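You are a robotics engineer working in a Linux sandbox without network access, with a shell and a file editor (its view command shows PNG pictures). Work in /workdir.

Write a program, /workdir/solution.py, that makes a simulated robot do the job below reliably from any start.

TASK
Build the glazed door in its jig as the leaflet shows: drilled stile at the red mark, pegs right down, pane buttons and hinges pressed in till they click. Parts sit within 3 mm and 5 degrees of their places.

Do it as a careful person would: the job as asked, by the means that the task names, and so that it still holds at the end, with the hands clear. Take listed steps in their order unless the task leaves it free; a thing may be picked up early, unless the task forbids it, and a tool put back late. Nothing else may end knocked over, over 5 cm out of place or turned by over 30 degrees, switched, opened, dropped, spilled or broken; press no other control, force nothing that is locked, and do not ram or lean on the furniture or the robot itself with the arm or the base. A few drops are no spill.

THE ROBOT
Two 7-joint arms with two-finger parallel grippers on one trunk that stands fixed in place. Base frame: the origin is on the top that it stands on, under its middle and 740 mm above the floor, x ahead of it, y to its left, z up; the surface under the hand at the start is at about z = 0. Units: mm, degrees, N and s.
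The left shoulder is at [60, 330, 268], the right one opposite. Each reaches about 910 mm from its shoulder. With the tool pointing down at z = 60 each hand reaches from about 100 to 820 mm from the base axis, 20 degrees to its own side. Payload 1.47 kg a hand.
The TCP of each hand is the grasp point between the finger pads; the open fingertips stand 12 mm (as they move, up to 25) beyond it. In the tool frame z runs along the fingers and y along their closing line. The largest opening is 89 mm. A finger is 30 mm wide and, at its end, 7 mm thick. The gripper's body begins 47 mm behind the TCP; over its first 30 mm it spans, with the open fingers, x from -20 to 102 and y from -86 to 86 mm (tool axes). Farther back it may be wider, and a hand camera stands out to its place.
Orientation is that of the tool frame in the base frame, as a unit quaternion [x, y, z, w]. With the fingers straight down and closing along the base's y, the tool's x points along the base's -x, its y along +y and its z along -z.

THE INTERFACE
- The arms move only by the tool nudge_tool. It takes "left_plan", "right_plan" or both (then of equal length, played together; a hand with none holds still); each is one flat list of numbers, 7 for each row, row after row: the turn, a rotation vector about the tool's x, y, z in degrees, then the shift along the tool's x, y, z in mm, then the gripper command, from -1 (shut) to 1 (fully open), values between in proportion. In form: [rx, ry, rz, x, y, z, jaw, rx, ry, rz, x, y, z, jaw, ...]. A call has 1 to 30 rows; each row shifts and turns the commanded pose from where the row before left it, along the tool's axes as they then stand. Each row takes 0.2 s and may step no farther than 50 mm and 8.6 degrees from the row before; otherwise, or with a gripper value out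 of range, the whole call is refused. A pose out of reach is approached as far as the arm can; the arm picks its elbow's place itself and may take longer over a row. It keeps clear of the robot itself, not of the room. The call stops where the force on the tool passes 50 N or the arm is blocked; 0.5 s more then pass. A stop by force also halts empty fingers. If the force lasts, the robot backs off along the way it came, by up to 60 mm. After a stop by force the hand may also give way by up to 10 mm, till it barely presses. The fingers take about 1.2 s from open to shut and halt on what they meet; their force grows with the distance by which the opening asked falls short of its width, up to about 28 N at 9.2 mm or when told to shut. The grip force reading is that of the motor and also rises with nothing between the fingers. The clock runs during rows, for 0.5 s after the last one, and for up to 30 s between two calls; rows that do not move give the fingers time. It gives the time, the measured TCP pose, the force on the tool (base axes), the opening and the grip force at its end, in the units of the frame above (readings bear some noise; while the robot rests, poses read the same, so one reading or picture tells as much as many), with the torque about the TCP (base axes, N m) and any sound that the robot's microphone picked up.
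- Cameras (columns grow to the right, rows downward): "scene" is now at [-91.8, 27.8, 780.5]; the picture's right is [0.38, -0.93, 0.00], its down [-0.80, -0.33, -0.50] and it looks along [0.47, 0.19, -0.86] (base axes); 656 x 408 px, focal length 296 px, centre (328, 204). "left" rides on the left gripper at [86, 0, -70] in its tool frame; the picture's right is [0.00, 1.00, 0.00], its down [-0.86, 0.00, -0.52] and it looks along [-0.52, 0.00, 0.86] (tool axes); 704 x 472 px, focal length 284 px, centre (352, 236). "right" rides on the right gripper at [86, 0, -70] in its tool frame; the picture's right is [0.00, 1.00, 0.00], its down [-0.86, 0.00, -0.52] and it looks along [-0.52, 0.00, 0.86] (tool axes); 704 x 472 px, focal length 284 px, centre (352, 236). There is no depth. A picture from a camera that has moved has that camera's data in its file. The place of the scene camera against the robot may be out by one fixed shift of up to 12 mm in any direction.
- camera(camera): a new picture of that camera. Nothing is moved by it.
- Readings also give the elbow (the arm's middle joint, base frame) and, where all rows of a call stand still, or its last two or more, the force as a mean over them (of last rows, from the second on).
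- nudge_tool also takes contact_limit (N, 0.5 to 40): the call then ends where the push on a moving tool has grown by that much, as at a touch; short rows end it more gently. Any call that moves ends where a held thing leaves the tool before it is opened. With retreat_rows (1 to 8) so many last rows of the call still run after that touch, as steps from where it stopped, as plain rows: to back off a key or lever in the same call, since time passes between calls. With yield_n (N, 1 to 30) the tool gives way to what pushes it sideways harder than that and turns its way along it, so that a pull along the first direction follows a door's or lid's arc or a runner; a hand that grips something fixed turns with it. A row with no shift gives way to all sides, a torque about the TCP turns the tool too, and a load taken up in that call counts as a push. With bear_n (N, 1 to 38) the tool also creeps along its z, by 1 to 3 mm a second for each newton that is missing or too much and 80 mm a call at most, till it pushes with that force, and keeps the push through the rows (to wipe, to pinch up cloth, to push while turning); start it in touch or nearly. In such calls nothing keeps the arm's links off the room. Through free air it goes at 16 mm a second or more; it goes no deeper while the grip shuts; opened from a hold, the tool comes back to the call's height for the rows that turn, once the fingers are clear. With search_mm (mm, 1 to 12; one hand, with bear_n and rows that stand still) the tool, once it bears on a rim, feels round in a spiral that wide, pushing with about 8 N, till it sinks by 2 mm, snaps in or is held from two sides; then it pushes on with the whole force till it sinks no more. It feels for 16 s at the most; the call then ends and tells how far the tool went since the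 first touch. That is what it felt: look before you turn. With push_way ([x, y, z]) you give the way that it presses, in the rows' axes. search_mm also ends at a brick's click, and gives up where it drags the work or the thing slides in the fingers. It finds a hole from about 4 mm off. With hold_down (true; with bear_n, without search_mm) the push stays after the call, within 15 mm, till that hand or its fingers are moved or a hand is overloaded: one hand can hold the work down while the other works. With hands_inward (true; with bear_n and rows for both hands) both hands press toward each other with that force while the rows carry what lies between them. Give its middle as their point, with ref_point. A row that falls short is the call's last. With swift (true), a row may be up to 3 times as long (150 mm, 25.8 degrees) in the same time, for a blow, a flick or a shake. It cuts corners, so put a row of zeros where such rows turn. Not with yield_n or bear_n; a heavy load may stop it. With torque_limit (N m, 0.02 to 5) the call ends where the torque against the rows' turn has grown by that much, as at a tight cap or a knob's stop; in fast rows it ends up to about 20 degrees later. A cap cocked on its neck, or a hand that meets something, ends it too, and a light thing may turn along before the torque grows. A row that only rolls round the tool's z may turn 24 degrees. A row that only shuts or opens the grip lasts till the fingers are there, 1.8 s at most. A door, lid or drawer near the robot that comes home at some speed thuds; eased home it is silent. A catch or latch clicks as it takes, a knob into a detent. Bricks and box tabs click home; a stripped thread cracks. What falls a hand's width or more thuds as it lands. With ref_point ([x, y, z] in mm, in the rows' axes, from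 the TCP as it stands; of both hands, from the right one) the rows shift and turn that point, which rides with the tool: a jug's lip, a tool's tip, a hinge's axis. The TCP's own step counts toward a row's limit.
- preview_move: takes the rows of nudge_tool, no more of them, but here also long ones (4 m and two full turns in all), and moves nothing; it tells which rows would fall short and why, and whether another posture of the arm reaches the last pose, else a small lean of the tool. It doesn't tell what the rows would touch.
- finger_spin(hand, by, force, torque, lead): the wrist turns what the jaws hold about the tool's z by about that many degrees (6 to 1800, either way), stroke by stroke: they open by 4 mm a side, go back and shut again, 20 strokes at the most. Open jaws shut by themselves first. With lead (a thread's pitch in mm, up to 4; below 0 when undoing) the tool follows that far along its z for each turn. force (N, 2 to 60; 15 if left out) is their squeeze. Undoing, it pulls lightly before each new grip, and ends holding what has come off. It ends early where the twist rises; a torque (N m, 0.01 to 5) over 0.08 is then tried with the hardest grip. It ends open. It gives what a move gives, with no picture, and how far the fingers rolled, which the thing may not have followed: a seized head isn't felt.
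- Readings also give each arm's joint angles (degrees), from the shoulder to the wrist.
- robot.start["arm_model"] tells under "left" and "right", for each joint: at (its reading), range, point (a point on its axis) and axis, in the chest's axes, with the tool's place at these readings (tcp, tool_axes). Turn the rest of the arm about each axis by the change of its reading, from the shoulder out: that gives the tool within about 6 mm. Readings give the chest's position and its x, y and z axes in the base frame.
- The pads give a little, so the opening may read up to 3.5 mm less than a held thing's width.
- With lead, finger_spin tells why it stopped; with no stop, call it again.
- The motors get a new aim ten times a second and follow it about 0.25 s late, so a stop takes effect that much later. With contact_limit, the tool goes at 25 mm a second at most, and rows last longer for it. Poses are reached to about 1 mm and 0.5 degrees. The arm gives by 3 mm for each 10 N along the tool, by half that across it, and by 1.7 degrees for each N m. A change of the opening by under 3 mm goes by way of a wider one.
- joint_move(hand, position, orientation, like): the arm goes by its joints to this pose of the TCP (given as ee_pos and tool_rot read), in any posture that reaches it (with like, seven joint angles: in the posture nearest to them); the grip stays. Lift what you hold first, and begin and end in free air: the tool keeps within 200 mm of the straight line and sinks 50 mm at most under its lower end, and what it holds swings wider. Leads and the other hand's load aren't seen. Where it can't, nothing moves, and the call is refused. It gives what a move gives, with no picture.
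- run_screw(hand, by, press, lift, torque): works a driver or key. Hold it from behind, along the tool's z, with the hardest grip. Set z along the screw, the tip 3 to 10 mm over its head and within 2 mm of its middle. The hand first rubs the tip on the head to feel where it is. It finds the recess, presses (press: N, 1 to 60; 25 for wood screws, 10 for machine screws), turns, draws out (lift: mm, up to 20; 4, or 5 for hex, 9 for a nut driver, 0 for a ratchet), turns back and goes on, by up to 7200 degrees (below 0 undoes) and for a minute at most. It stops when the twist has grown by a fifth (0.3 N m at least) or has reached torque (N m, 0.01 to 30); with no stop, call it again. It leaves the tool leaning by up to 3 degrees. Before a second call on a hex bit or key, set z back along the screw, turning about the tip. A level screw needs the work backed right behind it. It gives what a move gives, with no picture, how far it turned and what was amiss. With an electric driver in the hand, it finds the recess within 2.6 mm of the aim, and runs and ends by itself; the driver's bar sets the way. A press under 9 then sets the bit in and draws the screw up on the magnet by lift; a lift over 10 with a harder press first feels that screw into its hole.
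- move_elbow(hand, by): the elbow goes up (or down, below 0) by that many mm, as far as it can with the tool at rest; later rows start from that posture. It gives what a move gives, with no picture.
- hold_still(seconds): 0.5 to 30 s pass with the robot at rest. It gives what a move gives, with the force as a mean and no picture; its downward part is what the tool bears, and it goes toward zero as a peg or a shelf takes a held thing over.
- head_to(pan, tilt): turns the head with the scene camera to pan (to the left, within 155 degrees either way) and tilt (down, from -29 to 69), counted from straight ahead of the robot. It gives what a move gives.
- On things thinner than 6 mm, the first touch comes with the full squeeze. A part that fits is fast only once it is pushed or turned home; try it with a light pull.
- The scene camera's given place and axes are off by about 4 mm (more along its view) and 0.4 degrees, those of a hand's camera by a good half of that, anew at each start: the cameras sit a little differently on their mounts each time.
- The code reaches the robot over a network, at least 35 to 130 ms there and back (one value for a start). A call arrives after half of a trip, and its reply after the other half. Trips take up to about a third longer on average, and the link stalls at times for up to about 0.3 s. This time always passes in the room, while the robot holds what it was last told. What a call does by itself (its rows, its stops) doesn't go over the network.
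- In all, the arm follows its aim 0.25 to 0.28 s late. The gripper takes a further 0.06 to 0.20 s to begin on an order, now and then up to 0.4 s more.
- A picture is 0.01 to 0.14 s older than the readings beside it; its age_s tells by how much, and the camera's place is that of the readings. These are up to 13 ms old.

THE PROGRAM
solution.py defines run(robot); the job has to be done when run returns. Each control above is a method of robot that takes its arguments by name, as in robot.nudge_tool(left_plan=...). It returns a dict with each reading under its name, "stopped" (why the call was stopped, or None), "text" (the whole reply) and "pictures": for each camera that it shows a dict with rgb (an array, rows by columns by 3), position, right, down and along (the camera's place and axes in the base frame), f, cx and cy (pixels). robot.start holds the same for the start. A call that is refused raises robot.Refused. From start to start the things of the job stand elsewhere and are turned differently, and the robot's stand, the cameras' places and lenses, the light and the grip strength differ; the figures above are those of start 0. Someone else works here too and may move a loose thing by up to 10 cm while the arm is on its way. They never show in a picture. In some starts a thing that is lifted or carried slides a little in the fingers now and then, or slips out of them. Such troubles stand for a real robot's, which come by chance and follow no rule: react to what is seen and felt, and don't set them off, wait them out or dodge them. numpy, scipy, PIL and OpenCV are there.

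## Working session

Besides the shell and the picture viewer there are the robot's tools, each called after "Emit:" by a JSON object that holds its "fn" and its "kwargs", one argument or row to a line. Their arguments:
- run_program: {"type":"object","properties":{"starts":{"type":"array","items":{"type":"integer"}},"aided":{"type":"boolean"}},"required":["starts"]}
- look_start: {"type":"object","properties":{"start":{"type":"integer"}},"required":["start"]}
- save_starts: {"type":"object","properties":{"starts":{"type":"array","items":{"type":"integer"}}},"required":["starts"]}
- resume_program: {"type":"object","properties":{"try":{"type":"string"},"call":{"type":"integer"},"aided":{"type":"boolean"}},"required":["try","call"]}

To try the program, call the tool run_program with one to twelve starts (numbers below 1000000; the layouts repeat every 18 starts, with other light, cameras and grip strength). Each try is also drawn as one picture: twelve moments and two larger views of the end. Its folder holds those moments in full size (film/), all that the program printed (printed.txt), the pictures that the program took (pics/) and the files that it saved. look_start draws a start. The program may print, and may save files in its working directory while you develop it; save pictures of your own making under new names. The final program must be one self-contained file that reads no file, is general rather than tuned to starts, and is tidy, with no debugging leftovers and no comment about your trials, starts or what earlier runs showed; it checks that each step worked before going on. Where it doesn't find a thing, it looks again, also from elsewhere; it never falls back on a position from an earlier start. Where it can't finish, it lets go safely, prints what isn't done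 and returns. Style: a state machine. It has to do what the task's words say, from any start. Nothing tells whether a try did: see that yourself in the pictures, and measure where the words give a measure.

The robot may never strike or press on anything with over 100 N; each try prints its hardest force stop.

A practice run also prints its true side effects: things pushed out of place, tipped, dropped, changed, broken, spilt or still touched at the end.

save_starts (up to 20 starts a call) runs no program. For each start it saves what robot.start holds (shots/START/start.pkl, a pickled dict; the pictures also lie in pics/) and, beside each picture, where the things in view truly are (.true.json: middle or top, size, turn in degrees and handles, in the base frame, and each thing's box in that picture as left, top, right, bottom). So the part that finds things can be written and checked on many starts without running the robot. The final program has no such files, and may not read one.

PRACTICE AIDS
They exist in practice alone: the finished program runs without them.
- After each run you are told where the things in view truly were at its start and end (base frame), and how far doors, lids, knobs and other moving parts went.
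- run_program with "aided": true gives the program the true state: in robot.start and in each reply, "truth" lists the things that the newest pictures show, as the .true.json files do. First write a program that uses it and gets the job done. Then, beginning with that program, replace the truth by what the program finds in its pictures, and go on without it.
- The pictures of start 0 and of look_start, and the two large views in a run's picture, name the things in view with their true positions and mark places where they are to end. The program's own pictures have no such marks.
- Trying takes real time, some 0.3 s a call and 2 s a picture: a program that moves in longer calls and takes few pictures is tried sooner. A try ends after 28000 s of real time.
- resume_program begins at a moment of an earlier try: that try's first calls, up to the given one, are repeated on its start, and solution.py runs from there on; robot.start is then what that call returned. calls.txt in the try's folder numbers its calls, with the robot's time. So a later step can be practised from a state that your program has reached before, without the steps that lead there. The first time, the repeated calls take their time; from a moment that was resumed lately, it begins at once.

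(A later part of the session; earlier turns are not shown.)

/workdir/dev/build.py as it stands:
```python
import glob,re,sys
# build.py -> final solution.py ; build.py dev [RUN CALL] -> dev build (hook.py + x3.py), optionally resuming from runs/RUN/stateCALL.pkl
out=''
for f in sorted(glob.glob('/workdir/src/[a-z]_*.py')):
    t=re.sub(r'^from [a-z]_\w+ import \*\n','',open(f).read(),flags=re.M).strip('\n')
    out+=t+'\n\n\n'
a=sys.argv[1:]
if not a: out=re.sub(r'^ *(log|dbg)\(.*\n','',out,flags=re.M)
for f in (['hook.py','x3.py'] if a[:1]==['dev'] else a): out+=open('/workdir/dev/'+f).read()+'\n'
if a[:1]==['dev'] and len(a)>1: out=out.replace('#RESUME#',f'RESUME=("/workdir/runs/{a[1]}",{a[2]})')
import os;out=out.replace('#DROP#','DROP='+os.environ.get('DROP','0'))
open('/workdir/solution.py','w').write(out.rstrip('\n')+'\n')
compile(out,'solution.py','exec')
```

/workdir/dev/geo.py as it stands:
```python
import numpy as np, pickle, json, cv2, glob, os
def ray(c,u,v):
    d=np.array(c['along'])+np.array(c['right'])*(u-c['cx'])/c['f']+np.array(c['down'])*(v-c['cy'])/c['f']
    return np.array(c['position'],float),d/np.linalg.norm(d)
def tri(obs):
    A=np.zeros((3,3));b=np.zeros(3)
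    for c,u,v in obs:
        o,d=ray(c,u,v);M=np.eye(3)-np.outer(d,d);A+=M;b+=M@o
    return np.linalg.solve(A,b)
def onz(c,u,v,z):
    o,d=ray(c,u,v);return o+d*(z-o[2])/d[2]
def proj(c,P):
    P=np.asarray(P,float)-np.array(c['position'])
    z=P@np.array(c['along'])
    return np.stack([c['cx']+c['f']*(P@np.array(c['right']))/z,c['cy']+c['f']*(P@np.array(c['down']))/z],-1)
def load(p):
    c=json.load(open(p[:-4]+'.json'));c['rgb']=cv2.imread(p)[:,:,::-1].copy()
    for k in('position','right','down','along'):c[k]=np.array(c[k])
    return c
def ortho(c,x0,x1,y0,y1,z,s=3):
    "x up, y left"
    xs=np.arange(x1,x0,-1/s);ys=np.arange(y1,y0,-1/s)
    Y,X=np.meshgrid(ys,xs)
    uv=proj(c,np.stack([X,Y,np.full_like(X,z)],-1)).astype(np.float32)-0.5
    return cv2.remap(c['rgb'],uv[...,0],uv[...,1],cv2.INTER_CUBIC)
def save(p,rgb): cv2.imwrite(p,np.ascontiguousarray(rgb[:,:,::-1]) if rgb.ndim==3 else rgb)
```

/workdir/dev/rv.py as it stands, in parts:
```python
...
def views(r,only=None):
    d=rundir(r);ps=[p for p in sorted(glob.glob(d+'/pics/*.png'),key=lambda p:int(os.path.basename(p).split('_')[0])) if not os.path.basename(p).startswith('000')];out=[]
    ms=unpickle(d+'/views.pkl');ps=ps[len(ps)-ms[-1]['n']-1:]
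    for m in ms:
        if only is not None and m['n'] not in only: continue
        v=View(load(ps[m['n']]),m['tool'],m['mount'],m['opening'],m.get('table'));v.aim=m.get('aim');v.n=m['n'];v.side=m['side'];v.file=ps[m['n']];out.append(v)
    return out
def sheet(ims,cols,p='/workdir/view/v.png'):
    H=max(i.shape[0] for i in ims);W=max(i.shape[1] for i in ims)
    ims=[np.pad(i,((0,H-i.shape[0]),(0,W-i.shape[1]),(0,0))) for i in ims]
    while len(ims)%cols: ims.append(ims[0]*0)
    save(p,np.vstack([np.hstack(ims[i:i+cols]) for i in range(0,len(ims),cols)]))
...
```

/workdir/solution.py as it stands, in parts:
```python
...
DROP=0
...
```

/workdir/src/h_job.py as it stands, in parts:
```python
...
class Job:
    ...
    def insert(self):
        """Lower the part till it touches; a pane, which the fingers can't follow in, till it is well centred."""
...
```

```bash
cd /workdir && rm -rf src_044 && cp -r src src_044 && python3 dev/build.py dev && grep -c "^DROP=0" solution.py; grep -n "^RESUME" solution.py; df -h /workdir | tail -1
```

```text
1
/dev/vda        252G  6.5G   75G   9% /
```

Emit:
{"fn": "run_program", "kwargs": {
  "starts": [84,87,91,94,95,96,97,98,99,100,101,102]
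}}

```text
start 84: the program ran to its end; ended at 879 s after 713 calls; force stops 0; side effects: none; picture: runs/045_start84/film.png
truly, at the start (base frame, mm): drilled hinge stile middle [186.0, 224.0, 9.0], turned -177.0 degrees; plain stile middle [355.0, 296.0, 9.0], turned 0.0 degrees; door rail middle [592.0, 358.0, 9.0], turned 66.0 degrees; door rail middle [261.0, 440.0, 9.0], turned -21.0 degrees; long glazing bar middle [517.0, -249.0, 9.0], turned 8.0 degrees; short glazing bar middle [500.0, -388.0, 9.0], turned -120.0 degrees; corner peg middle [490.0, 157.0, 21.0], turned -90.0 degrees; frosted pane middle [246.0, -236.0, 16.0], turned -90.0 degrees; corner peg middle [490.0, 115.0, 21.0], turned -90.0 degrees; frosted pane middle [245.0, -379.0, 16.0], turned -88.0 degrees; corner peg middle [490.0, 73.0, 21.0], turned -90.0 degrees; frosted pane middle [332.0, -232.0, 16.0], turned -88.0 degrees; corner peg middle [490.0, 31.0, 21.0], turned -90.0 degrees; frosted pane middle [329.0, -371.0, 16.0], turned -90.0 degrees; pane button middle [490.0, -11.0, 17.0], turned -90.0 degrees; pane button middle [490.0, -53.0, 17.0], turned -90.0 degrees
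truly, at the end (base frame, mm): drilled hinge stile middle [407.0, 10.0, 21.0], turned -90.0 degrees; plain stile middle [253.0, 10.0, 21.0], turned 90.0 degrees; door rail middle [330.0, 128.0, 21.0], turned 0.0 degrees; door rail middle [330.0, -107.0, 21.0], turned -180.0 degrees; long glazing bar middle [330.0, 10.0, 21.0], turned -90.0 degrees; short glazing bar middle [330.0, 10.0, 21.0], turned 0.0 degrees; corner peg middle [250.0, 130.0, 29.0], turned -79.0 degrees; frosted pane middle [363.0, -43.0, 27.0], turned -90.0 degrees; corner peg middle [410.0, 130.0, 29.0], turned -101.0 degrees; frosted pane middle [298.0, -42.0, 27.0], turned -90.0 degrees; corner peg middle [250.0, -110.0, 29.0], turned -91.0 degrees; frosted pane middle [362.0, 63.0, 27.0], turned -90.0 degrees; corner peg middle [410.0, -110.0, 29.0], turned -101.0 degrees; frosted pane middle [298.0, 62.0, 27.0], turned 90.0 degrees; pane button middle [362.0, 118.0, 33.0], turned -60.0 degrees; pane button middle [362.0, -97.0, 33.0], turned -90.0 degrees

start 87: the program ran to its end; ended at 849 s after 811 calls; force stops 0; side effects: none; picture: runs/045_start87/film.png
truly, at the start (base frame, mm): drilled hinge stile middle [271.0, 264.0, 9.0], turned 3.0 degrees; plain stile middle [265.0, 337.0, 9.0], turned 1.0 degrees; door rail middle [298.0, 415.0, 9.0], turned 5.0 degrees; door rail middle [290.0, 571.0, 9.0], turned -40.0 degrees; long glazing bar middle [360.0, -229.0, 9.0], turned -91.0 degrees; short glazing bar middle [497.0, -224.0, 9.0], turned 136.0 degrees; corner peg middle [440.0, 207.0, 21.0], turned -90.0 degrees; frosted pane middle [198.0, -184.0, 16.0], turned -87.0 degrees; corner peg middle [440.0, 165.0, 21.0], turned -90.0 degrees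; frosted pane middle [191.0, -321.0, 16.0], turned -90.0 degrees; corner peg middle [440.0, 123.0, 21.0], turned -90.0 degrees; frosted pane middle [279.0, -189.0, 16.0], turned -90.0 degrees; corner peg middle [440.0, 81.0, 21.0], turned -90.0 degrees; frosted pane middle [269.0, -323.0, 16.0], turned -93.0 degrees; pane button middle [440.0, 39.0, 17.0], turned -90.0 degrees; pane button middle [440.0, -3.0, 17.0], turned -90.0 degrees
truly, at the end (base frame, mm): drilled hinge stile middle [357.0, 60.0, 21.0], turned -90.0 degrees; plain stile middle [203.0, 61.0, 21.0], turned 90.0 degrees; door rail middle [280.0, 178.0, 21.0], turned 0.0 degrees; door rail middle [280.0, -57.0, 21.0], turned 180.0 degrees; long glazing bar middle [280.0, 60.0, 21.0], turned -90.0 degrees; short glazing bar middle [280.0, 60.0, 21.0], turned 180.0 degrees; corner peg middle [200.0, 181.0, 29.0], turned -101.0 degrees; frosted pane middle [313.0, 8.0, 27.0], turned -90.0 degrees; corner peg middle [360.0, 180.0, 29.0], turned -124.0 degrees; frosted pane middle [248.0, 7.0, 27.0], turned 90.0 degrees; corner peg middle [200.0, -60.0, 29.0], turned -124.0 degrees; frosted pane middle [313.0, 112.0, 27.0], turned -91.0 degrees; corner peg middle [360.0, -60.0, 29.0], turned -101.0 degrees; frosted pane middle [249.0, 112.0, 27.0], turned -90.0 degrees; pane button middle [312.0, 168.0, 33.0], turned -59.0 degrees; pane button middle [248.0, 168.0, 33.0], turned -75.0 degrees

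start 91: the program ran to its end; ended at 1438 s after 1409 calls; force stops 0; side effects: none; picture: runs/045_start91/film.png
truly, at the start (base frame, mm): drilled hinge stile middle [272.0, 266.0, 9.0], turned 0.0 degrees; plain stile middle [293.0, 344.0, 9.0], turned -1.0 degrees; door rail middle [158.0, 442.0, 9.0], turned -9.0 degrees; door rail middle [433.0, 632.0, 9.0], turned -174.0 degrees; long glazing bar middle [347.0, -231.0, 9.0], turned -84.0 degrees; short glazing bar middle [471.0, -236.0, 9.0], turned 34.0 degrees; corner peg middle [440.0, 207.0, 21.0], turned -90.0 degrees; frosted pane middle [191.0, -189.0, 16.0], turned -90.0 degrees; corner peg middle [440.0, 165.0, 21.0], turned -90.0 degrees; frosted pane middle [189.0, -320.0, 16.0], turned -87.0 degrees; corner peg middle [440.0, 123.0, 21.0], turned -90.0 degrees; frosted pane middle [275.0, -193.0, 16.0], turned -87.0 degrees; corner peg middle [440.0, 81.0, 21.0], turned -90.0 degrees; frosted pane middle [264.0, -326.0, 16.0], turned -89.0 degrees; pane button middle [440.0, 39.0, 17.0], turned -90.0 degrees; pane button middle [440.0, -3.0, 17.0], turned -90.0 degrees
truly, at the end (base frame, mm): drilled hinge stile middle [357.0, 60.0, 21.0], turned -90.0 degrees; plain stile middle [203.0, 60.0, 21.0], turned 90.0 degrees; door rail middle [280.0, 178.0, 21.0], turned 0.0 degrees; door rail middle [280.0, -57.0, 21.0], turned 180.0 degrees; long glazing bar middle [280.0, 60.0, 21.0], turned -90.0 degrees; short glazing bar middle [280.0, 60.0, 21.0], turned -180.0 degrees; corner peg middle [200.0, 180.0, 29.0], turned -102.0 degrees; frosted pane middle [312.0, 8.0, 27.0], turned -91.0 degrees; frosted pane middle [249.0, 8.0, 27.0], turned 90.0 degrees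; corner peg middle [200.0, -60.0, 29.0], turned -101.0 degrees; frosted pane middle [312.0, 113.0, 27.0], turned -90.0 degrees; frosted pane middle [249.0, 111.0, 27.0], turned -90.0 degrees; pane button middle [312.0, 167.0, 33.0], turned -59.0 degrees; pane button middle [248.0, 168.0, 33.0], turned -75.0 degrees; pane button middle [248.0, -47.0, 33.0], turned -91.0 degrees; pane button middle [312.0, -47.0, 33.0], turned 45.0 degrees
Not done: hinge

start 94: the program ran to its end; ended at 808 s after 505 calls; force stops 0; side effects: none; picture: runs/045_start94/film.png
truly, at the start (base frame, mm): drilled hinge stile middle [330.0, -131.0, 9.0], turned -132.0 degrees; plain stile middle [289.0, -70.0, 9.0], turned 45.0 degrees; door rail middle [198.0, -58.0, 9.0], turned 45.0 degrees; door rail middle [124.0, -36.0, 9.0], turned 46.0 degrees; long glazing bar middle [782.0, -654.0, 9.0], turned -131.0 degrees; short glazing bar middle [831.0, -402.0, 9.0], turned -47.0 degrees; corner peg middle [483.0, -73.0, 21.0], turned -45.0 degrees; frosted pane middle [583.0, -531.0, 16.0], turned -46.0 degrees; corner peg middle [513.0, -103.0, 21.0], turned -45.0 degrees; frosted pane middle [685.0, -606.0, 16.0], turned -42.0 degrees; corner peg middle [542.0, -132.0, 21.0], turned -45.0 degrees; frosted pane middle [649.0, -467.0, 16.0], turned -45.0 degrees; corner peg middle [572.0, -162.0, 21.0], turned -45.0 degrees; frosted pane middle [742.0, -560.0, 16.0], turned -45.0 degrees; pane button middle [602.0, -192.0, 17.0], turned -45.0 degrees; pane button middle [631.0, -221.0, 17.0], turned -45.0 degrees
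truly, at the end (base frame, mm): drilled hinge stile middle [528.0, -236.0, 21.0], turned -45.0 degrees; plain stile middle [419.0, -345.0, 21.0], turned 135.0 degrees; door rail middle [391.0, -207.0, 21.0], turned 45.0 degrees; door rail middle [557.0, -373.0, 21.0], turned -135.0 degrees; long glazing bar middle [474.0, -290.0, 21.0], turned -45.0 degrees; short glazing bar middle [474.0, -290.0, 21.0], turned -135.0 degrees; frosted pane middle [534.0, -305.0, 27.0], turned -45.0 degrees; frosted pane middle [414.0, -277.0, 27.0], turned -45.0 degrees; frosted pane middle [460.0, -231.0, 27.0], turned -45.0 degrees; frosted pane middle [488.0, -350.0, 27.0], turned -44.0 degrees; pane button middle [420.0, -192.0, 33.0], turned 0.0 degrees; pane button middle [375.0, -237.0, 33.0], turned 16.0 degrees; cup hinge middle [489.0, -187.0, 49.0], turned -45.0 degrees; cup hinge middle [576.0, -275.0, 49.0], turned -45.0 degrees

start 95: the program ran to its end; ended at 857 s after 644 calls; force stops 0; side effects: none; picture: runs/045_start95/film.png
truly, at the start (base frame, mm): drilled hinge stile middle [357.0, 317.0, 9.0], turned 180.0 degrees; plain stile middle [474.0, 402.0, 9.0], turned 0.0 degrees; door rail middle [219.0, 497.0, 9.0], turned 33.0 degrees; door rail middle [394.0, 624.0, 9.0], turned -66.0 degrees; long glazing bar middle [403.0, -220.0, 9.0], turned -89.0 degrees; short glazing bar middle [525.0, -310.0, 9.0], turned 101.0 degrees; corner peg middle [490.0, 257.0, 21.0], turned -90.0 degrees; frosted pane middle [247.0, -143.0, 16.0], turned -91.0 degrees; corner peg middle [490.0, 215.0, 21.0], turned -90.0 degrees; frosted pane middle [241.0, -277.0, 16.0], turned -97.0 degrees; corner peg middle [490.0, 173.0, 21.0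], turned -90.0 degrees; frosted pane middle [329.0, -139.0, 16.0], turned -90.0 degrees; corner peg middle [490.0, 131.0, 21.0], turned -90.0 degrees; frosted pane middle [321.0, -263.0, 16.0], turned -88.0 degrees; pane button middle [490.0, 89.0, 17.0], turned -90.0 degrees; pane button middle [490.0, 47.0, 17.0], turned -90.0 degrees
truly, at the end (base frame, mm): drilled hinge stile middle [407.0, 110.0, 21.0], turned -90.0 degrees; plain stile middle [253.0, 110.0, 21.0], turned 90.0 degrees; door rail middle [330.0, 227.0, 21.0], turned 0.0 degrees; door rail middle [330.0, -7.0, 21.0], turned -180.0 degrees; long glazing bar middle [330.0, 110.0, 21.0], turned -90.0 degrees; short glazing bar middle [330.0, 110.0, 21.0], turned -180.0 degrees; corner peg middle [250.0, 230.0, 29.0], turned -56.0 degrees; frosted pane middle [362.0, 59.0, 27.0], turned -90.0 degrees; corner peg middle [410.0, 230.0, 29.0], turned -146.0 degrees; frosted pane middle [299.0, 57.0, 27.0], turned -89.0 degrees; corner peg middle [250.0, -10.0, 29.0], turned -101.0 degrees; frosted pane middle [363.0, 163.0, 27.0], turned -90.0 degrees; corner peg middle [410.0, -10.0, 29.0], turned -102.0 degrees; frosted pane middle [298.0, 163.0, 27.0], turned -90.0 degrees; pane button middle [362.0, 217.0, 33.0], turned -45.0 degrees; pane button middle [298.0, 217.0, 33.0], turned -43.0 degrees

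start 96: the program ran to its end; ended at 1295 s after 1072 calls; force stops 0; side effects: none; picture: runs/045_start96/film.png
truly, at the start (base frame, mm): drilled hinge stile middle [274.0, 332.0, 9.0], turned 0.0 degrees; plain stile middle [355.0, 396.0, 9.0], turned 0.0 degrees; door rail middle [353.0, 464.0, 9.0], turned -1.0 degrees; door rail middle [290.0, 558.0, 9.0], turned 1.0 degrees; long glazing bar middle [412.0, -252.0, 9.0], turned 94.0 degrees; short glazing bar middle [556.0, -181.0, 9.0], turned 48.0 degrees; corner peg middle [490.0, 257.0, 21.0], turned -90.0 degrees; frosted pane middle [245.0, -146.0, 16.0], turned -98.0 degrees; corner peg middle [490.0, 215.0, 21.0], turned -90.0 degrees; frosted pane middle [241.0, -271.0, 16.0], turned -90.0 degrees; corner peg middle [490.0, 173.0, 21.0], turned -90.0 degrees; frosted pane middle [329.0, -139.0, 16.0], turned -90.0 degrees; corner peg middle [490.0, 131.0, 21.0], turned -90.0 degrees; frosted pane middle [312.0, -271.0, 16.0], turned -87.0 degrees; pane button middle [490.0, 89.0, 17.0], turned -90.0 degrees; pane button middle [490.0, 47.0, 17.0], turned -90.0 degrees
truly, at the end (base frame, mm): drilled hinge stile middle [407.0, 110.0, 21.0], turned -90.0 degrees; plain stile middle [253.0, 110.0, 21.0], turned 90.0 degrees; door rail middle [330.0, 227.0, 21.0], turned 0.0 degrees; door rail middle [330.0, -7.0, 21.0], turned -180.0 degrees; long glazing bar middle [330.0, 110.0, 21.0], turned 90.0 degrees; short glazing bar middle [330.0, 110.0, 21.0], turned -180.0 degrees; corner peg middle [250.0, 230.0, 29.0], turned -58.0 degrees; frosted pane middle [362.0, 57.0, 27.0], turned -90.0 degrees; frosted pane middle [299.0, 161.0, 27.0], turned -90.0 degrees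; corner peg middle [250.0, -10.0, 29.0], turned -101.0 degrees; frosted pane middle [361.0, 161.0, 27.0], turned -90.0 degrees; corner peg middle [410.0, -10.0, 29.0], turned -100.0 degrees; frosted pane middle [298.0, 58.0, 27.0], turned -90.0 degrees; pane button middle [362.0, 217.0, 33.0], turned -75.0 degrees; pane button middle [298.0, 3.0, 33.0], turned 163.0 degrees; pane button middle [362.0, 3.0, 33.0], turned -106.0 degrees

start 97: the program ran to its end; ended at 668 s after 402 calls; force stops 0; side effects: none; picture: runs/045_start97/film.png
truly, at the start (base frame, mm): drilled hinge stile middle [378.0, -159.0, 9.0], turned 45.0 degrees; plain stile middle [318.0, -97.0, 9.0], turned 47.0 degrees; door rail middle [100.0, -91.0, 9.0], turned -149.0 degrees; door rail middle [243.0, -444.0, 9.0], turned 143.0 degrees; long glazing bar middle [784.0, -482.0, 9.0], turned -56.0 degrees; short glazing bar middle [908.0, -353.0, 9.0], turned -178.0 degrees; corner peg middle [518.0, -108.0, 21.0], turned -45.0 degrees; frosted pane middle [623.0, -570.0, 16.0], turned -41.0 degrees; corner peg middle [548.0, -138.0, 21.0], turned -45.0 degrees; frosted pane middle [715.0, -659.0, 16.0], turned -44.0 degrees; corner peg middle [578.0, -168.0, 21.0], turned -45.0 degrees; frosted pane middle [679.0, -514.0, 16.0], turned -53.0 degrees; corner peg middle [607.0, -197.0, 21.0], turned -45.0 degrees; frosted pane middle [782.0, -602.0, 16.0], turned -51.0 degrees; pane button middle [621.0, -247.0, 10.0], turned -110.0 degrees; pane button middle [667.0, -257.0, 17.0], turned -45.0 degrees
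truly, at the end (base frame, mm): drilled hinge stile middle [564.0, -270.0, 21.0], turned -45.0 degrees; plain stile middle [455.0, -380.0, 21.0], turned 135.0 degrees; door rail middle [592.0, -408.0, 21.0], turned -135.0 degrees; door rail middle [427.0, -242.0, 21.0], turned 45.0 degrees; long glazing bar middle [509.0, -325.0, 21.0], turned -45.0 degrees; short glazing bar middle [911.0, -363.0, 9.0], turned 172.0 degrees; frosted pane middle [623.0, -570.0, 16.0], turned -41.0 degrees; frosted pane middle [715.0, -659.0, 16.0], turned -44.0 degrees; frosted pane middle [679.0, -514.0, 16.0], turned -53.0 degrees; frosted pane middle [782.0, -602.0, 16.0], turned -51.0 degrees; cup hinge middle [454.0, 118.0, 31.0], turned 52.0 degrees; cup hinge middle [139.0, 99.0, 31.0], turned -57.0 degrees
Not done: short bar, pane, pane, pane, p

start 98: the program ran to its end; ended at 826 s after 623 calls; force stops 0; side effects: none; picture: runs/045_start98/film.png
truly, at the start (base frame, mm): drilled hinge stile middle [307.0, 320.0, 9.0], turned -2.0 degrees; plain stile middle [270.0, 390.0, 9.0], turned 178.0 degrees; door rail middle [328.0, 463.0, 9.0], turned 2.0 degrees; door rail middle [331.0, 571.0, 9.0], turned 171.0 degrees; long glazing bar middle [456.0, -236.0, 9.0], turned -91.0 degrees; short glazing bar middle [540.0, -211.0, 9.0], turned -128.0 degrees; corner peg middle [490.0, 257.0, 21.0], turned -90.0 degrees; frosted pane middle [241.0, -139.0, 16.0], turned -90.0 degrees; corner peg middle [490.0, 215.0, 21.0], turned -90.0 degrees; frosted pane middle [240.0, -266.0, 16.0], turned -87.0 degrees; corner peg middle [490.0, 173.0, 21.0], turned -90.0 degrees; frosted pane middle [329.0, -139.0, 16.0], turned -90.0 degrees;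 corner peg middle [490.0, 131.0, 21.0], turned -90.0 degrees; frosted pane middle [329.0, -271.0, 16.0], turned -90.0 degrees; pane button middle [490.0, 89.0, 17.0], turned -90.0 degrees; pane button middle [490.0, 47.0, 17.0], turned -90.0 degrees
truly, at the end (base frame, mm): drilled hinge stile middle [407.0, 110.0, 21.0], turned -90.0 degrees; plain stile middle [253.0, 110.0, 21.0], turned 90.0 degrees; door rail middle [330.0, 227.0, 21.0], turned 0.0 degrees; door rail middle [330.0, -7.0, 21.0], turned -180.0 degrees; long glazing bar middle [330.0, 110.0, 21.0], turned -90.0 degrees; short glazing bar middle [330.0, 110.0, 21.0], turned -180.0 degrees; corner peg middle [250.0, 230.0, 29.0], turned -56.0 degrees; frosted pane middle [362.0, 58.0, 27.0], turned -90.0 degrees; corner peg middle [410.0, 230.0, 29.0], turned -145.0 degrees; frosted pane middle [298.0, 162.0, 27.0], turned -90.0 degrees; corner peg middle [250.0, -10.0, 29.0], turned -99.0 degrees; frosted pane middle [363.0, 162.0, 27.0], turned -90.0 degrees; corner peg middle [410.0, -10.0, 29.0], turned -101.0 degrees; frosted pane middle [298.0, 59.0, 27.0], turned -90.0 degrees; pane button middle [362.0, 217.0, 33.0], turned -75.0 degrees; pane button middle [298.0, 217.0, 33.0], turned -75.0 degrees

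start 99: the program ran to its end; ended at 915 s after 1004 calls; force stops 0; side effects: none; picture: runs/045_start99/film.png
truly, at the start (base frame, mm): drilled hinge stile middle [305.0, 270.0, 9.0], turned 0.0 degrees; plain stile middle [293.0, 339.0, 9.0], turned 2.0 degrees; door rail middle [326.0, 445.0, 9.0], turned 2.0 degrees; door rail middle [274.0, 616.0, 9.0], turned 138.0 degrees; long glazing bar middle [458.0, -287.0, 9.0], turned 122.0 degrees; short glazing bar middle [354.0, -278.0, 9.0], turned 91.0 degrees; corner peg middle [440.0, 207.0, 21.0], turned -90.0 degrees; frosted pane middle [187.0, -182.0, 16.0], turned -89.0 degrees; corner peg middle [440.0, 165.0, 21.0], turned -90.0 degrees; frosted pane middle [202.0, -316.0, 16.0], turned -88.0 degrees; corner peg middle [440.0, 123.0, 21.0], turned -90.0 degrees; frosted pane middle [266.0, -184.0, 16.0], turned -95.0 degrees; corner peg middle [440.0, 81.0, 21.0], turned -90.0 degrees; frosted pane middle [279.0, -321.0, 16.0], turned -90.0 degrees; pane button middle [440.0, 39.0, 17.0], turned -90.0 degrees; pane button middle [440.0, -3.0, 17.0], turned -90.0 degrees
truly, at the end (base frame, mm): drilled hinge stile middle [357.0, 60.0, 21.0], turned -90.0 degrees; plain stile middle [203.0, 60.0, 21.0], turned 90.0 degrees; door rail middle [280.0, 177.0, 21.0], turned 0.0 degrees; door rail middle [280.0, -57.0, 21.0], turned 180.0 degrees; long glazing bar middle [280.0, 60.0, 21.0], turned -90.0 degrees; short glazing bar middle [280.0, 60.0, 21.0], turned 180.0 degrees; corner peg middle [200.0, 180.0, 29.0], turned -101.0 degrees; frosted pane middle [313.0, 7.0, 27.0], turned -90.0 degrees; corner peg middle [360.0, 180.0, 29.0], turned -123.0 degrees;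 frosted pane middle [249.0, 112.0, 27.0], turned -90.0 degrees; corner peg middle [200.0, -59.0, 29.0], turned -102.0 degrees; frosted pane middle [313.0, 113.0, 27.0], turned -90.0 degrees; corner peg middle [360.0, -60.0, 29.0], turned -102.0 degrees; frosted pane middle [248.0, 8.0, 27.0], turned -90.0 degrees; pane button middle [312.0, 167.0, 33.0], turned -46.0 degrees; pane button middle [248.0, 167.0, 33.0], turned -77.0 degrees

start 100: the program ran to its end; ended at 888 s after 1121 calls; force stops 0; side effects: none; picture: runs/045_start100/film.png
truly, at the start (base frame, mm): drilled hinge stile middle [318.0, 213.0, 9.0], turned -3.0 degrees; plain stile middle [288.0, 298.0, 9.0], turned 2.0 degrees; door rail middle [319.0, 377.0, 9.0], turned 0.0 degrees; door rail middle [397.0, 541.0, 9.0], turned -108.0 degrees; long glazing bar middle [400.0, -313.0, 9.0], turned -89.0 degrees; short glazing bar middle [532.0, -311.0, 9.0], turned 81.0 degrees; corner peg middle [490.0, 157.0, 21.0], turned -90.0 degrees; frosted pane middle [239.0, -245.0, 16.0], turned -94.0 degrees; corner peg middle [490.0, 115.0, 21.0], turned -90.0 degrees; frosted pane middle [239.0, -362.0, 16.0], turned -87.0 degrees; corner peg middle [490.0, 73.0, 21.0], turned -90.0 degrees; frosted pane middle [327.0, -244.0, 16.0], turned -96.0 degrees; corner peg middle [490.0, 31.0, 21.0], turned -90.0 degrees; frosted pane middle [327.0, -379.0, 16.0], turned -93.0 degrees; pane button middle [465.0, -11.0, 12.0], turned 85.0 degrees; pane button middle [490.0, -53.0, 17.0], turned -90.0 degrees
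truly, at the end (base frame, mm): drilled hinge stile middle [407.0, 11.0, 21.0], turned -90.0 degrees; plain stile middle [253.0, 10.0, 21.0], turned 90.0 degrees; door rail middle [330.0, 128.0, 21.0], turned 0.0 degrees; door rail middle [330.0, -107.0, 21.0], turned -180.0 degrees; long glazing bar middle [330.0, 10.0, 21.0], turned -90.0 degrees; short glazing bar middle [330.0, 10.0, 21.0], turned -180.0 degrees; corner peg middle [250.0, 130.0, 29.0], turned -79.0 degrees; frosted pane middle [363.0, -41.0, 27.0], turned -90.0 degrees; corner peg middle [410.0, 130.0, 29.0], turned -101.0 degrees; frosted pane middle [298.0, 62.0, 27.0], turned 90.0 degrees; corner peg middle [250.0, -110.0, 29.0], turned -102.0 degrees; frosted pane middle [363.0, 63.0, 27.0], turned -90.0 degrees; corner peg middle [410.0, -110.0, 29.0], turned -80.0 degrees; frosted pane middle [298.0, -42.0, 27.0], turned -90.0 degrees; pane button middle [298.0, -97.0, 33.0], turned -89.0 degrees; pane button middle [362.0, 118.0, 33.0], turned -44.0 degrees

start 101: the program ran to its end; ended at 1353 s after 1257 calls; force stops 0; side effects: none; picture: runs/045_start101/film.png
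truly, at the start (base frame, mm): drilled hinge stile middle [288.0, 283.0, 9.0], turned 180.0 degrees; plain stile middle [295.0, 353.0, 9.0], turned 3.0 degrees; door rail middle [291.0, 428.0, 9.0], turned 1.0 degrees; door rail middle [162.0, 512.0, 9.0], turned 12.0 degrees; long glazing bar middle [354.0, -267.0, 9.0], turned -85.0 degrees; short glazing bar middle [458.0, -282.0, 9.0], turned 128.0 degrees; corner peg middle [440.0, 207.0, 21.0], turned -90.0 degrees; frosted pane middle [202.0, -194.0, 16.0], turned -93.0 degrees; corner peg middle [440.0, 165.0, 21.0], turned -90.0 degrees; frosted pane middle [197.0, -318.0, 16.0], turned -87.0 degrees; corner peg middle [440.0, 123.0, 21.0], turned -90.0 degrees; frosted pane middle [279.0, -189.0, 16.0], turned -90.0 degrees; corner peg middle [440.0, 81.0, 21.0], turned -90.0 degrees; frosted pane middle [282.0, -320.0, 16.0], turned -90.0 degrees; pane button middle [440.0, 39.0, 17.0], turned -90.0 degrees; pane button middle [440.0, -3.0, 17.0], turned -90.0 degrees
truly, at the end (base frame, mm): drilled hinge stile middle [356.0, 60.0, 21.0], turned -90.0 degrees; plain stile middle [203.0, 60.0, 21.0], turned 90.0 degrees; door rail middle [280.0, 177.0, 21.0], turned 0.0 degrees; door rail middle [280.0, -57.0, 21.0], turned -180.0 degrees; long glazing bar middle [280.0, 60.0, 21.0], turned -90.0 degrees; short glazing bar middle [280.0, 60.0, 21.0], turned 180.0 degrees; corner peg middle [200.0, 180.0, 29.0], turned -101.0 degrees; frosted pane middle [312.0, 7.0, 27.0], turned -90.0 degrees; frosted pane middle [248.0, 9.0, 27.0], turned 90.0 degrees; corner peg middle [200.0, -60.0, 29.0], turned -101.0 degrees; frosted pane middle [312.0, 111.0, 27.0], turned -90.0 degrees; corner peg middle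 [360.0, -60.0, 29.0], turned -101.0 degrees; frosted pane middle [248.0, 112.0, 27.0], turned -90.0 degrees; pane button middle [312.0, 167.0, 33.0], turned -75.0 degrees; pane button middle [248.0, 168.0, 33.0], turned -76.0 degrees; pane button middle [248.0, -47.0, 33.0], turned -105.0 degrees
Not done: hinge

start 102: the program ran to its end; ended at 882 s after 732 calls; force stops 0; side effects: none; picture: runs/045_start102/film.png
truly, at the start (base frame, mm): drilled hinge stile middle [186.0, 224.0, 9.0], turned -177.0 degrees; plain stile middle [355.0, 296.0, 9.0], turned 0.0 degrees; door rail middle [592.0, 358.0, 9.0], turned 66.0 degrees; door rail middle [261.0, 440.0, 9.0], turned -21.0 degrees; long glazing bar middle [517.0, -249.0, 9.0], turned 8.0 degrees; short glazing bar middle [500.0, -388.0, 9.0], turned -120.0 degrees; corner peg middle [490.0, 157.0, 21.0], turned -90.0 degrees; frosted pane middle [246.0, -236.0, 16.0], turned -90.0 degrees; corner peg middle [490.0, 115.0, 21.0], turned -90.0 degrees; frosted pane middle [245.0, -379.0, 16.0], turned -88.0 degrees; corner peg middle [490.0, 73.0, 21.0], turned -90.0 degrees; frosted pane middle [332.0, -232.0, 16.0], turned -88.0 degrees; corner peg middle [490.0, 31.0, 21.0], turned -90.0 degrees; frosted pane middle [329.0, -371.0, 16.0], turned -90.0 degrees; pane button middle [490.0, -11.0, 17.0], turned -90.0 degrees; pane button middle [490.0, -53.0, 17.0], turned -90.0 degrees
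truly, at the end (base frame, mm): drilled hinge stile middle [407.0, 10.0, 21.0], turned -90.0 degrees; plain stile middle [253.0, 10.0, 21.0], turned 90.0 degrees; door rail middle [330.0, -107.0, 21.0], turned -180.0 degrees; door rail middle [330.0, 127.0, 21.0], turned 0.0 degrees; long glazing bar middle [330.0, 10.0, 21.0], turned -90.0 degrees; short glazing bar middle [330.0, 10.0, 21.0], turned 0.0 degrees; corner peg middle [250.0, 130.0, 29.0], turned -79.0 degrees; frosted pane middle [362.0, -43.0, 27.0], turned -90.0 degrees; corner peg middle [410.0, 130.0, 29.0], turned -79.0 degrees; frosted pane middle [299.0, -43.0, 27.0], turned -90.0 degrees; corner peg middle [250.0, -110.0, 29.0], turned -100.0 degrees; frosted pane middle [363.0, 63.0, 27.0], turned -90.0 degrees; corner peg middle [410.0, -110.0, 29.0], turned -101.0 degrees; frosted pane middle [298.0, 63.0, 27.0], turned 90.0 degrees; pane button middle [362.0, 117.0, 33.0], turned -75.0 degrees; pane button middle [362.0, -97.0, 33.0], turned -90.0 degrees
```

```bash
cd /workdir; for s in 84 87 91 94 95 96 97 98 99 100 101 102; do echo "$s: $(grep -c PLACED runs/045_start$s/log.txt) $(grep TROUBLE runs/045_start$s/log.txt | sed 's/TROUBLE the //' | uniq -c | awk '{$1=$1};1' | tr '\n' ';' | cut -c1-600)"; done
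```

```text
84: 20 1 left arm was stopped on its way: stopped in row 20 (left hand): the held thing left the tool; the commanded pose is now the measured one;1 rail isn't where it was;
87: 20 1 right arm was stopped on its way: stopped in row 10 (right hand): the held thing left the tool; the commanded pose is now the measured one;1 rail isn't where it was;
91: 19 1 right arm was stopped on its way: stopped in row 17 (right hand): the held thing left the tool; the commanded pose is now the measured one;1 right arm was stopped on its way: stopped in row 21 (right hand): the held thing left the tool; the commanded pose is now the measured one;1 hinge has turned in the fingers;
94: 20 
95: 20 1 drilled stile isn't where it was;
96: 20 1 left arm was stopped on its way: stopped in row 11 (left hand): the held thing left the tool; the commanded pose is now the measured one;2 pane isn't in the fingers as it should be;2 fingers don't get down beside the pane;1 right arm was stopped on its way: stopped in row 9 (right hand): the held thing left the tool; the commanded pose is now the measured one;1 right arm was stopped on its way: stopped in row 17 (right hand): the held thing left the tool; the commanded pose is now the measured one;1 hinge isn't where it was;3 hinge has turned in the fingers;
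97: 9 8 TROUBLE can't make out the short bar in the fingers;
98: 20 
99: 20 1 long bar isn't where it was;
100: 20 
101: 19 1 fingers don't get down beside the pane;1 hinge has turned in the fingers;1 left arm was stopped on its way: stopped in row 19 (left hand): the held thing left the tool; the commanded pose is now the measured one;
102: 20 
```

```bash
cd /workdir && grep -n "PLACED long" runs/045_start97/log.txt; awk '/PLACED long/{f=1} f' runs/045_start97/log.txt | grep -v "pic " | head -60 | cut -c1-170
```

```text
545:PLACED long bar [0.  0.1 0. ] r[ 0.  0. -0.] 0.87 0.98
PLACED long bar [0.  0.1 0. ] r[ 0.  0. -0.] 0.87 0.98
STATE choose 262
STATE approach 262 short bar right [26.  7. 35.] lean 33 cost 4.6 stage
  #263 t403.8 r779 nudge r [512.0, -328.5, 103.6] F [0.2, 0.5, 0.0] w 30.3   
  #264 t406.2 r782 joint r [802.0, -326.9, 189.4] F [0.2, 0.3, 0.2] w 30.3 [ 1 42 -1 69  3 47 12]  
  #265 t407.7 r784 joint r [881.8, -375.2, 93.3] F [-0.2, 0.1, 0.6] w 30.3 [ -9  70   8  41  14  42 -14]  
sight [-0.5  0.1  0. ] r[0.  0.  0.1] 2.21
  #267 t409.7 r787 nudge r [882.1, -365.3, 57.6] F [0.2, 0.3, 0.1] w 30.3   
STATE pick 267
sight [0.5 0.3 0. ] r[ 0.  0. -0.] 2.01
  #269 t411.5 r790 nudge r [882.0, -360.8, 34.0] F [0.7, -1.1, 0.1] w 30.3  {'contact_limit': 5} 
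  #270 t412.8 r791 nudge r [882.1, -360.9, 34.8] F [0.6, -0.3, 2.7] w 20.7   
  #271 t414.9 r794 nudge r [880.7, -361.7, 63.6] F [0.1, -0.4, -0.2] w 20.7   
STATE carry 271
held [-0.3  0.5 -0. ] r[0.  0.1 0.3] 0.28 0.30
TROUBLE can't make out the short bar in the fingers
STATE recover 272
  #273 t418.1 r801 nudge r [880.8, -361.5, 66.4] F [-0.3, 0.2, -0.3] w 20.7   
STATE put_back 273
  predicted [ -8.  71.   8.  44.  15.  38. -15.] 3 -3.0
  #274 t419.8 r803 nudge r [881.0, -360.7, 63.4] F [-1.0, 0.0, -0.5] w 20.7   
  #275 t422.2 r807 nudge r [881.0, -360.3, 35.3] F [-0.6, 0.4, 0.3] w 20.7 [ -8  75   9  42  15  36 -16] {'contact_limit': 3} stopped in row 9 (right hand): the force on 
STATE back_off 275
  #276 t423.1 r808 nudge r [881.0, -360.3, 35.2] F [0.2, -0.3, 0.2] w 27.2   
  #277 t425.7 r810 nudge r [881.8, -360.9, 106.4] F [0.2, 0.2, -0.1] w 27.2   
STATE look_again 277
  #278 t428.9 r814 joint r [822.0, -401.7, 140.7] F [0.9, 0.7, 0.0] w 27.2 [-15  47   8  76  38  32 110]  
  #280 t430.3 r816 joint r [843.6, -388.8, 155.9] F [0.1, -0.2, 0.0] w 27.2 [-12  55   7  56  17  47 131]  
INSPECT short bar [ 906. -353.    9.] 2.19 -> ([907.5, -353.4, 8.1], 'tilt 1 0.68 1.17')
STATE find_parts 281
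STATE choose 281
STATE approach 281 short bar right [26.  7. 35.] lean 33 cost 5.2 stage
  #282 t439.4 r832 nudge r [843.8, -388.6, 156.1] F [-0.5, -0.3, 0.0] w 31.1   
  #283 t440.7 r834 joint r [881.0, -376.1, 94.5] F [0.3, 0.1, 0.1] w 31.1 [ -5  69  -3  43  27  42 162]  
sight [0.3 0.1 0. ] r[0.  0.  0.1] 2.11
  #285 t442.6 r837 nudge r [880.1, -366.6, 57.7] F [0.3, -1.0, -0.7] w 31.1   
STATE pick 285
sight [-0.1 -0.1  0. ] r[ 0.  0. -0.] 1.74
  #287 t444.5 r840 nudge r [880.9, -360.2, 33.2] F [-0.3, -0.2, 0.9] w 31.1  {'contact_limit': 5} 
  #288 t445.6 r842 nudge r [881.4, -360.4, 34.1] F [-0.1, -0.2, 1.1] w 21.2   
  #289 t447.7 r845 nudge r [880.0, -360.6, 61.3] F [-0.2, 0.3, 0.1] w 20.9   
STATE carry 289
held [ 0.6  0.  -1.4] r[-0.2 -0.2 -0.3] 0.20 0.19
TROUBLE can't make out the short bar in the fingers
STATE recover 290
  #291 t450.6 r851 nudge r [880.4, -359.6, 64.8] F [-0.2, -0.4, -0.8] w 20.9   
STATE put_back 291
  predicted [ -4.  71.  -3.  44.  28.  38. 161.] 3 -3.0
  #292 t452.3 r854 nudge r [881.0, -360.6, 62.1] F [0.2, -0.4, 0.6] w 20.9   
  #293 t454.6 r858 nudge r [880.3, -360.6, 35.2] F [-0.2, 0.0, 0.8] w 20.1 [ -4  74  -2  42  28  37 161] {'contact_limit': 3} stopped in row 9 (right hand): the force on 
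STATE back_off 293
  #294 t456.1 r860 nudge r [880.3, -360.5, 35.1] F [0.2, -1.5, 0.4] w 27.4   
  #295 t458.7 r862 nudge r [880.0, -360.7, 105.1] F [0.8, -0.3, 0.1] w 27.4   
STATE look_again 295
  #296 t460.4 r863 joint r [808.1, -353.8, 141.5] F [-0.3, -1.7, -0.6] w 27.4 [  8  41  -9  92  28   9 156]  
  #298 t461.8 r865 joint r [833.2, -352.5, 156.1] F [0.4, -0.2, 0.1] w 27.4 [ 11  48 -19  72  24  32 164]  
INSPECT short bar [ 905. -354.   10.] 3.00 -> ([905.7, -354.3, 8.5], 'tilt 0 0.72 1.21')
STATE find_parts 299
STATE choose 299
STATE approach 299 short bar right [26.  7. 35.] lean 33 cost 5.7 stage
```

```bash
cd /workdir && grep -n "#272 pic\|#290 pic" runs/045_start97/log.txt; grep "^held" runs/045_start97/log.txt | awk '{print $(NF-1), $NF}' | tr '\n' ';'; ls runs/045_start97/pics | sed -n '1,4p'; ls dev | tr '\n' ' '
```

```text
563:  #272 pic 82 right
601:  #290 pic 87 right
0.77 0.77;0.82 0.81;0.82 0.83;0.90 0.90;0.66 0.66;0.88 0.88;0.89 0.89;0.91 0.91;0.75 0.75;0.82 0.82;0.82 0.82;0.88 0.87;0.74 0.74;0.76 0.76;0.78 0.78;0.84 0.84;0.41 0.41;0.36 0.36;0.40 0.40;0.31 0.31;0.36 0.36;0.37 0.37;0.37 0.37;0.21 0.21;0.48 0.49;0.49 0.49;0.49 0.49;0.28 0.28;0.44 0.44;0.40 0.40;0.38 0.38;0.24 0.24;0.78 0.78;0.89 0.89;0.90 0.90;0.91 0.91;0.28 0.30;0.20 0.19;0.22 0.20;0.28 0.33;0.27 0.29;0.21 0.23;0.34 0.34;0.25 0.29;000_left.json
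000_left.png
000_right.json
000_right.png
build.py c0.py cal.py ctx.sh dl.sh ed.py fit0.py fit2.py fitjig.py fitparts.py geo.py guard.npy hook.py iv.py jig.pkl k0.py kin0.py lay lg.sh lgdev.py lib0.py mklay.py mock.py rv.py s.sh sheet.py show.py sm.py sm.sh smoke.py st.py st_before.sh stats.py sv.py t1.py t_find.py t_gl.py t_held.py t_jig.py t_loc.py t_odd.py t_plan.py t_ref.py tl.sh tr.py x1.py x2.py x3.py x4.py x5.py xb.sh 
```

```bash
cd /workdir && head -30 dev/rv.py; ls runs/045_start97/pics | grep png | sed -n '84,92p'
```

```text
import sys,glob,pickle;sys.path.insert(0,'/workdir/src')
import importlib,os
for _f in sorted(glob.glob('/workdir/src/[a-z]_*.py')):
    try: globals().update({k:v for k,v in vars(importlib.import_module(os.path.basename(_f)[:-3])).items() if not k.startswith('__')})
    except Exception as e: print('import',_f,repr(e))
from geo import load,save
np.set_printoptions(suppress=True,precision=2,linewidth=200)
def rundir(r): return sorted(glob.glob(f'/workdir/runs/{r}') or glob.glob(f'/workdir/runs/{r}*'))[0]
def unpickle(p):
    out=[]
    with open(p,'rb') as f:
        while True:
            try: out.append(pickle.load(f))
            except EOFError: return out
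def views(r,only=None):
    d=rundir(r);ps=[p for p in sorted(glob.glob(d+'/pics/*.png'),key=lambda p:int(os.path.basename(p).split('_')[0])) if not os.path.basename(p).startswith('000')];out=[]
    ms=unpickle(d+'/views.pkl');ps=ps[len(ps)-ms[-1]['n']-1:]
    for m in ms:
        if only is not None and m['n'] not in only: continue
        v=View(load(ps[m['n']]),m['tool'],m['mount'],m['opening'],m.get('table'));v.aim=m.get('aim');v.n=m['n'];v.side=m['side'];v.file=ps[m['n']];out.append(v)
    return out
def sheet(ims,cols,p='/workdir/view/v.png'):
    H=max(i.shape[0] for i in ims);W=max(i.shape[1] for i in ims)
    ims=[np.pad(i,((0,H-i.shape[0]),(0,W-i.shape[1]),(0,0))) for i in ims]
    while len(ims)%cols: ims.append(ims[0]*0)
    save(p,np.vstack([np.hstack(ims[i:i+cols]) for i in range(0,len(ims),cols)]))
def overlay(v,things,sc=1,crop=None,label=None,screens=()):
    x0,y0,x1,y1=crop if crop is not None else (0,0,v.rgb.shape[1],v.rgb.shape[0])
    im=cv2.resize(v.rgb[y0:y1,x0:x1],None,fx=sc,fy=sc,interpolation=cv2.INTER_CUBIC if sc>1 else cv2.INTER_AREA)
    for i,(s,p) in enumerate(things):
301_right.png
303_right.png
308_right.png
315_right.png
317_right.png
321_right.png
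323_right.png
327_right.png
334_right.png
```

```bash
cd /workdir && sed -n 30,50p dev/rv.py; cat > /tmp/v.py <<'E'
import sys;sys.path.insert(0,'/workdir/dev')
from rv import *
vs=views('045_start97',[82,87])
sheet([v.rgb for v in vs],2)
E
python3 /tmp/v.py
```

```text
    for i,(s,p) in enumerate(things):
        t=Trace(v,s,p,screens)
        for u in (v.project(apply(p,t.points))-(x0,y0)+.5)*sc-.5:
            if 0<=u[0]<im.shape[1]-1 and 0<=u[1]<im.shape[0]-1: im[int(u[1]+.5),int(u[0]+.5)]=[(255,0,0),(0,0,255),(255,0,255),(0,255,255)][i%4]
    if label: cv2.putText(im,label,(2,12),0,0.42,(255,0,0),1)
    return im
def around(v,p,r):
    u=v.project(np.asarray(p,float)).astype(int);u=np.clip(u,r,np.array(v.rgb.shape[1::-1])-r);return (u[0]-r,u[1]-r,u[0]+r,u[1]+r)
import builtins
def P(T): return f'{np.round(T[:3,3],1)} r{np.round(vector_of(T),1)}'
builtins.log=builtins.dbg=lambda *a:None;builtins.P=P
```

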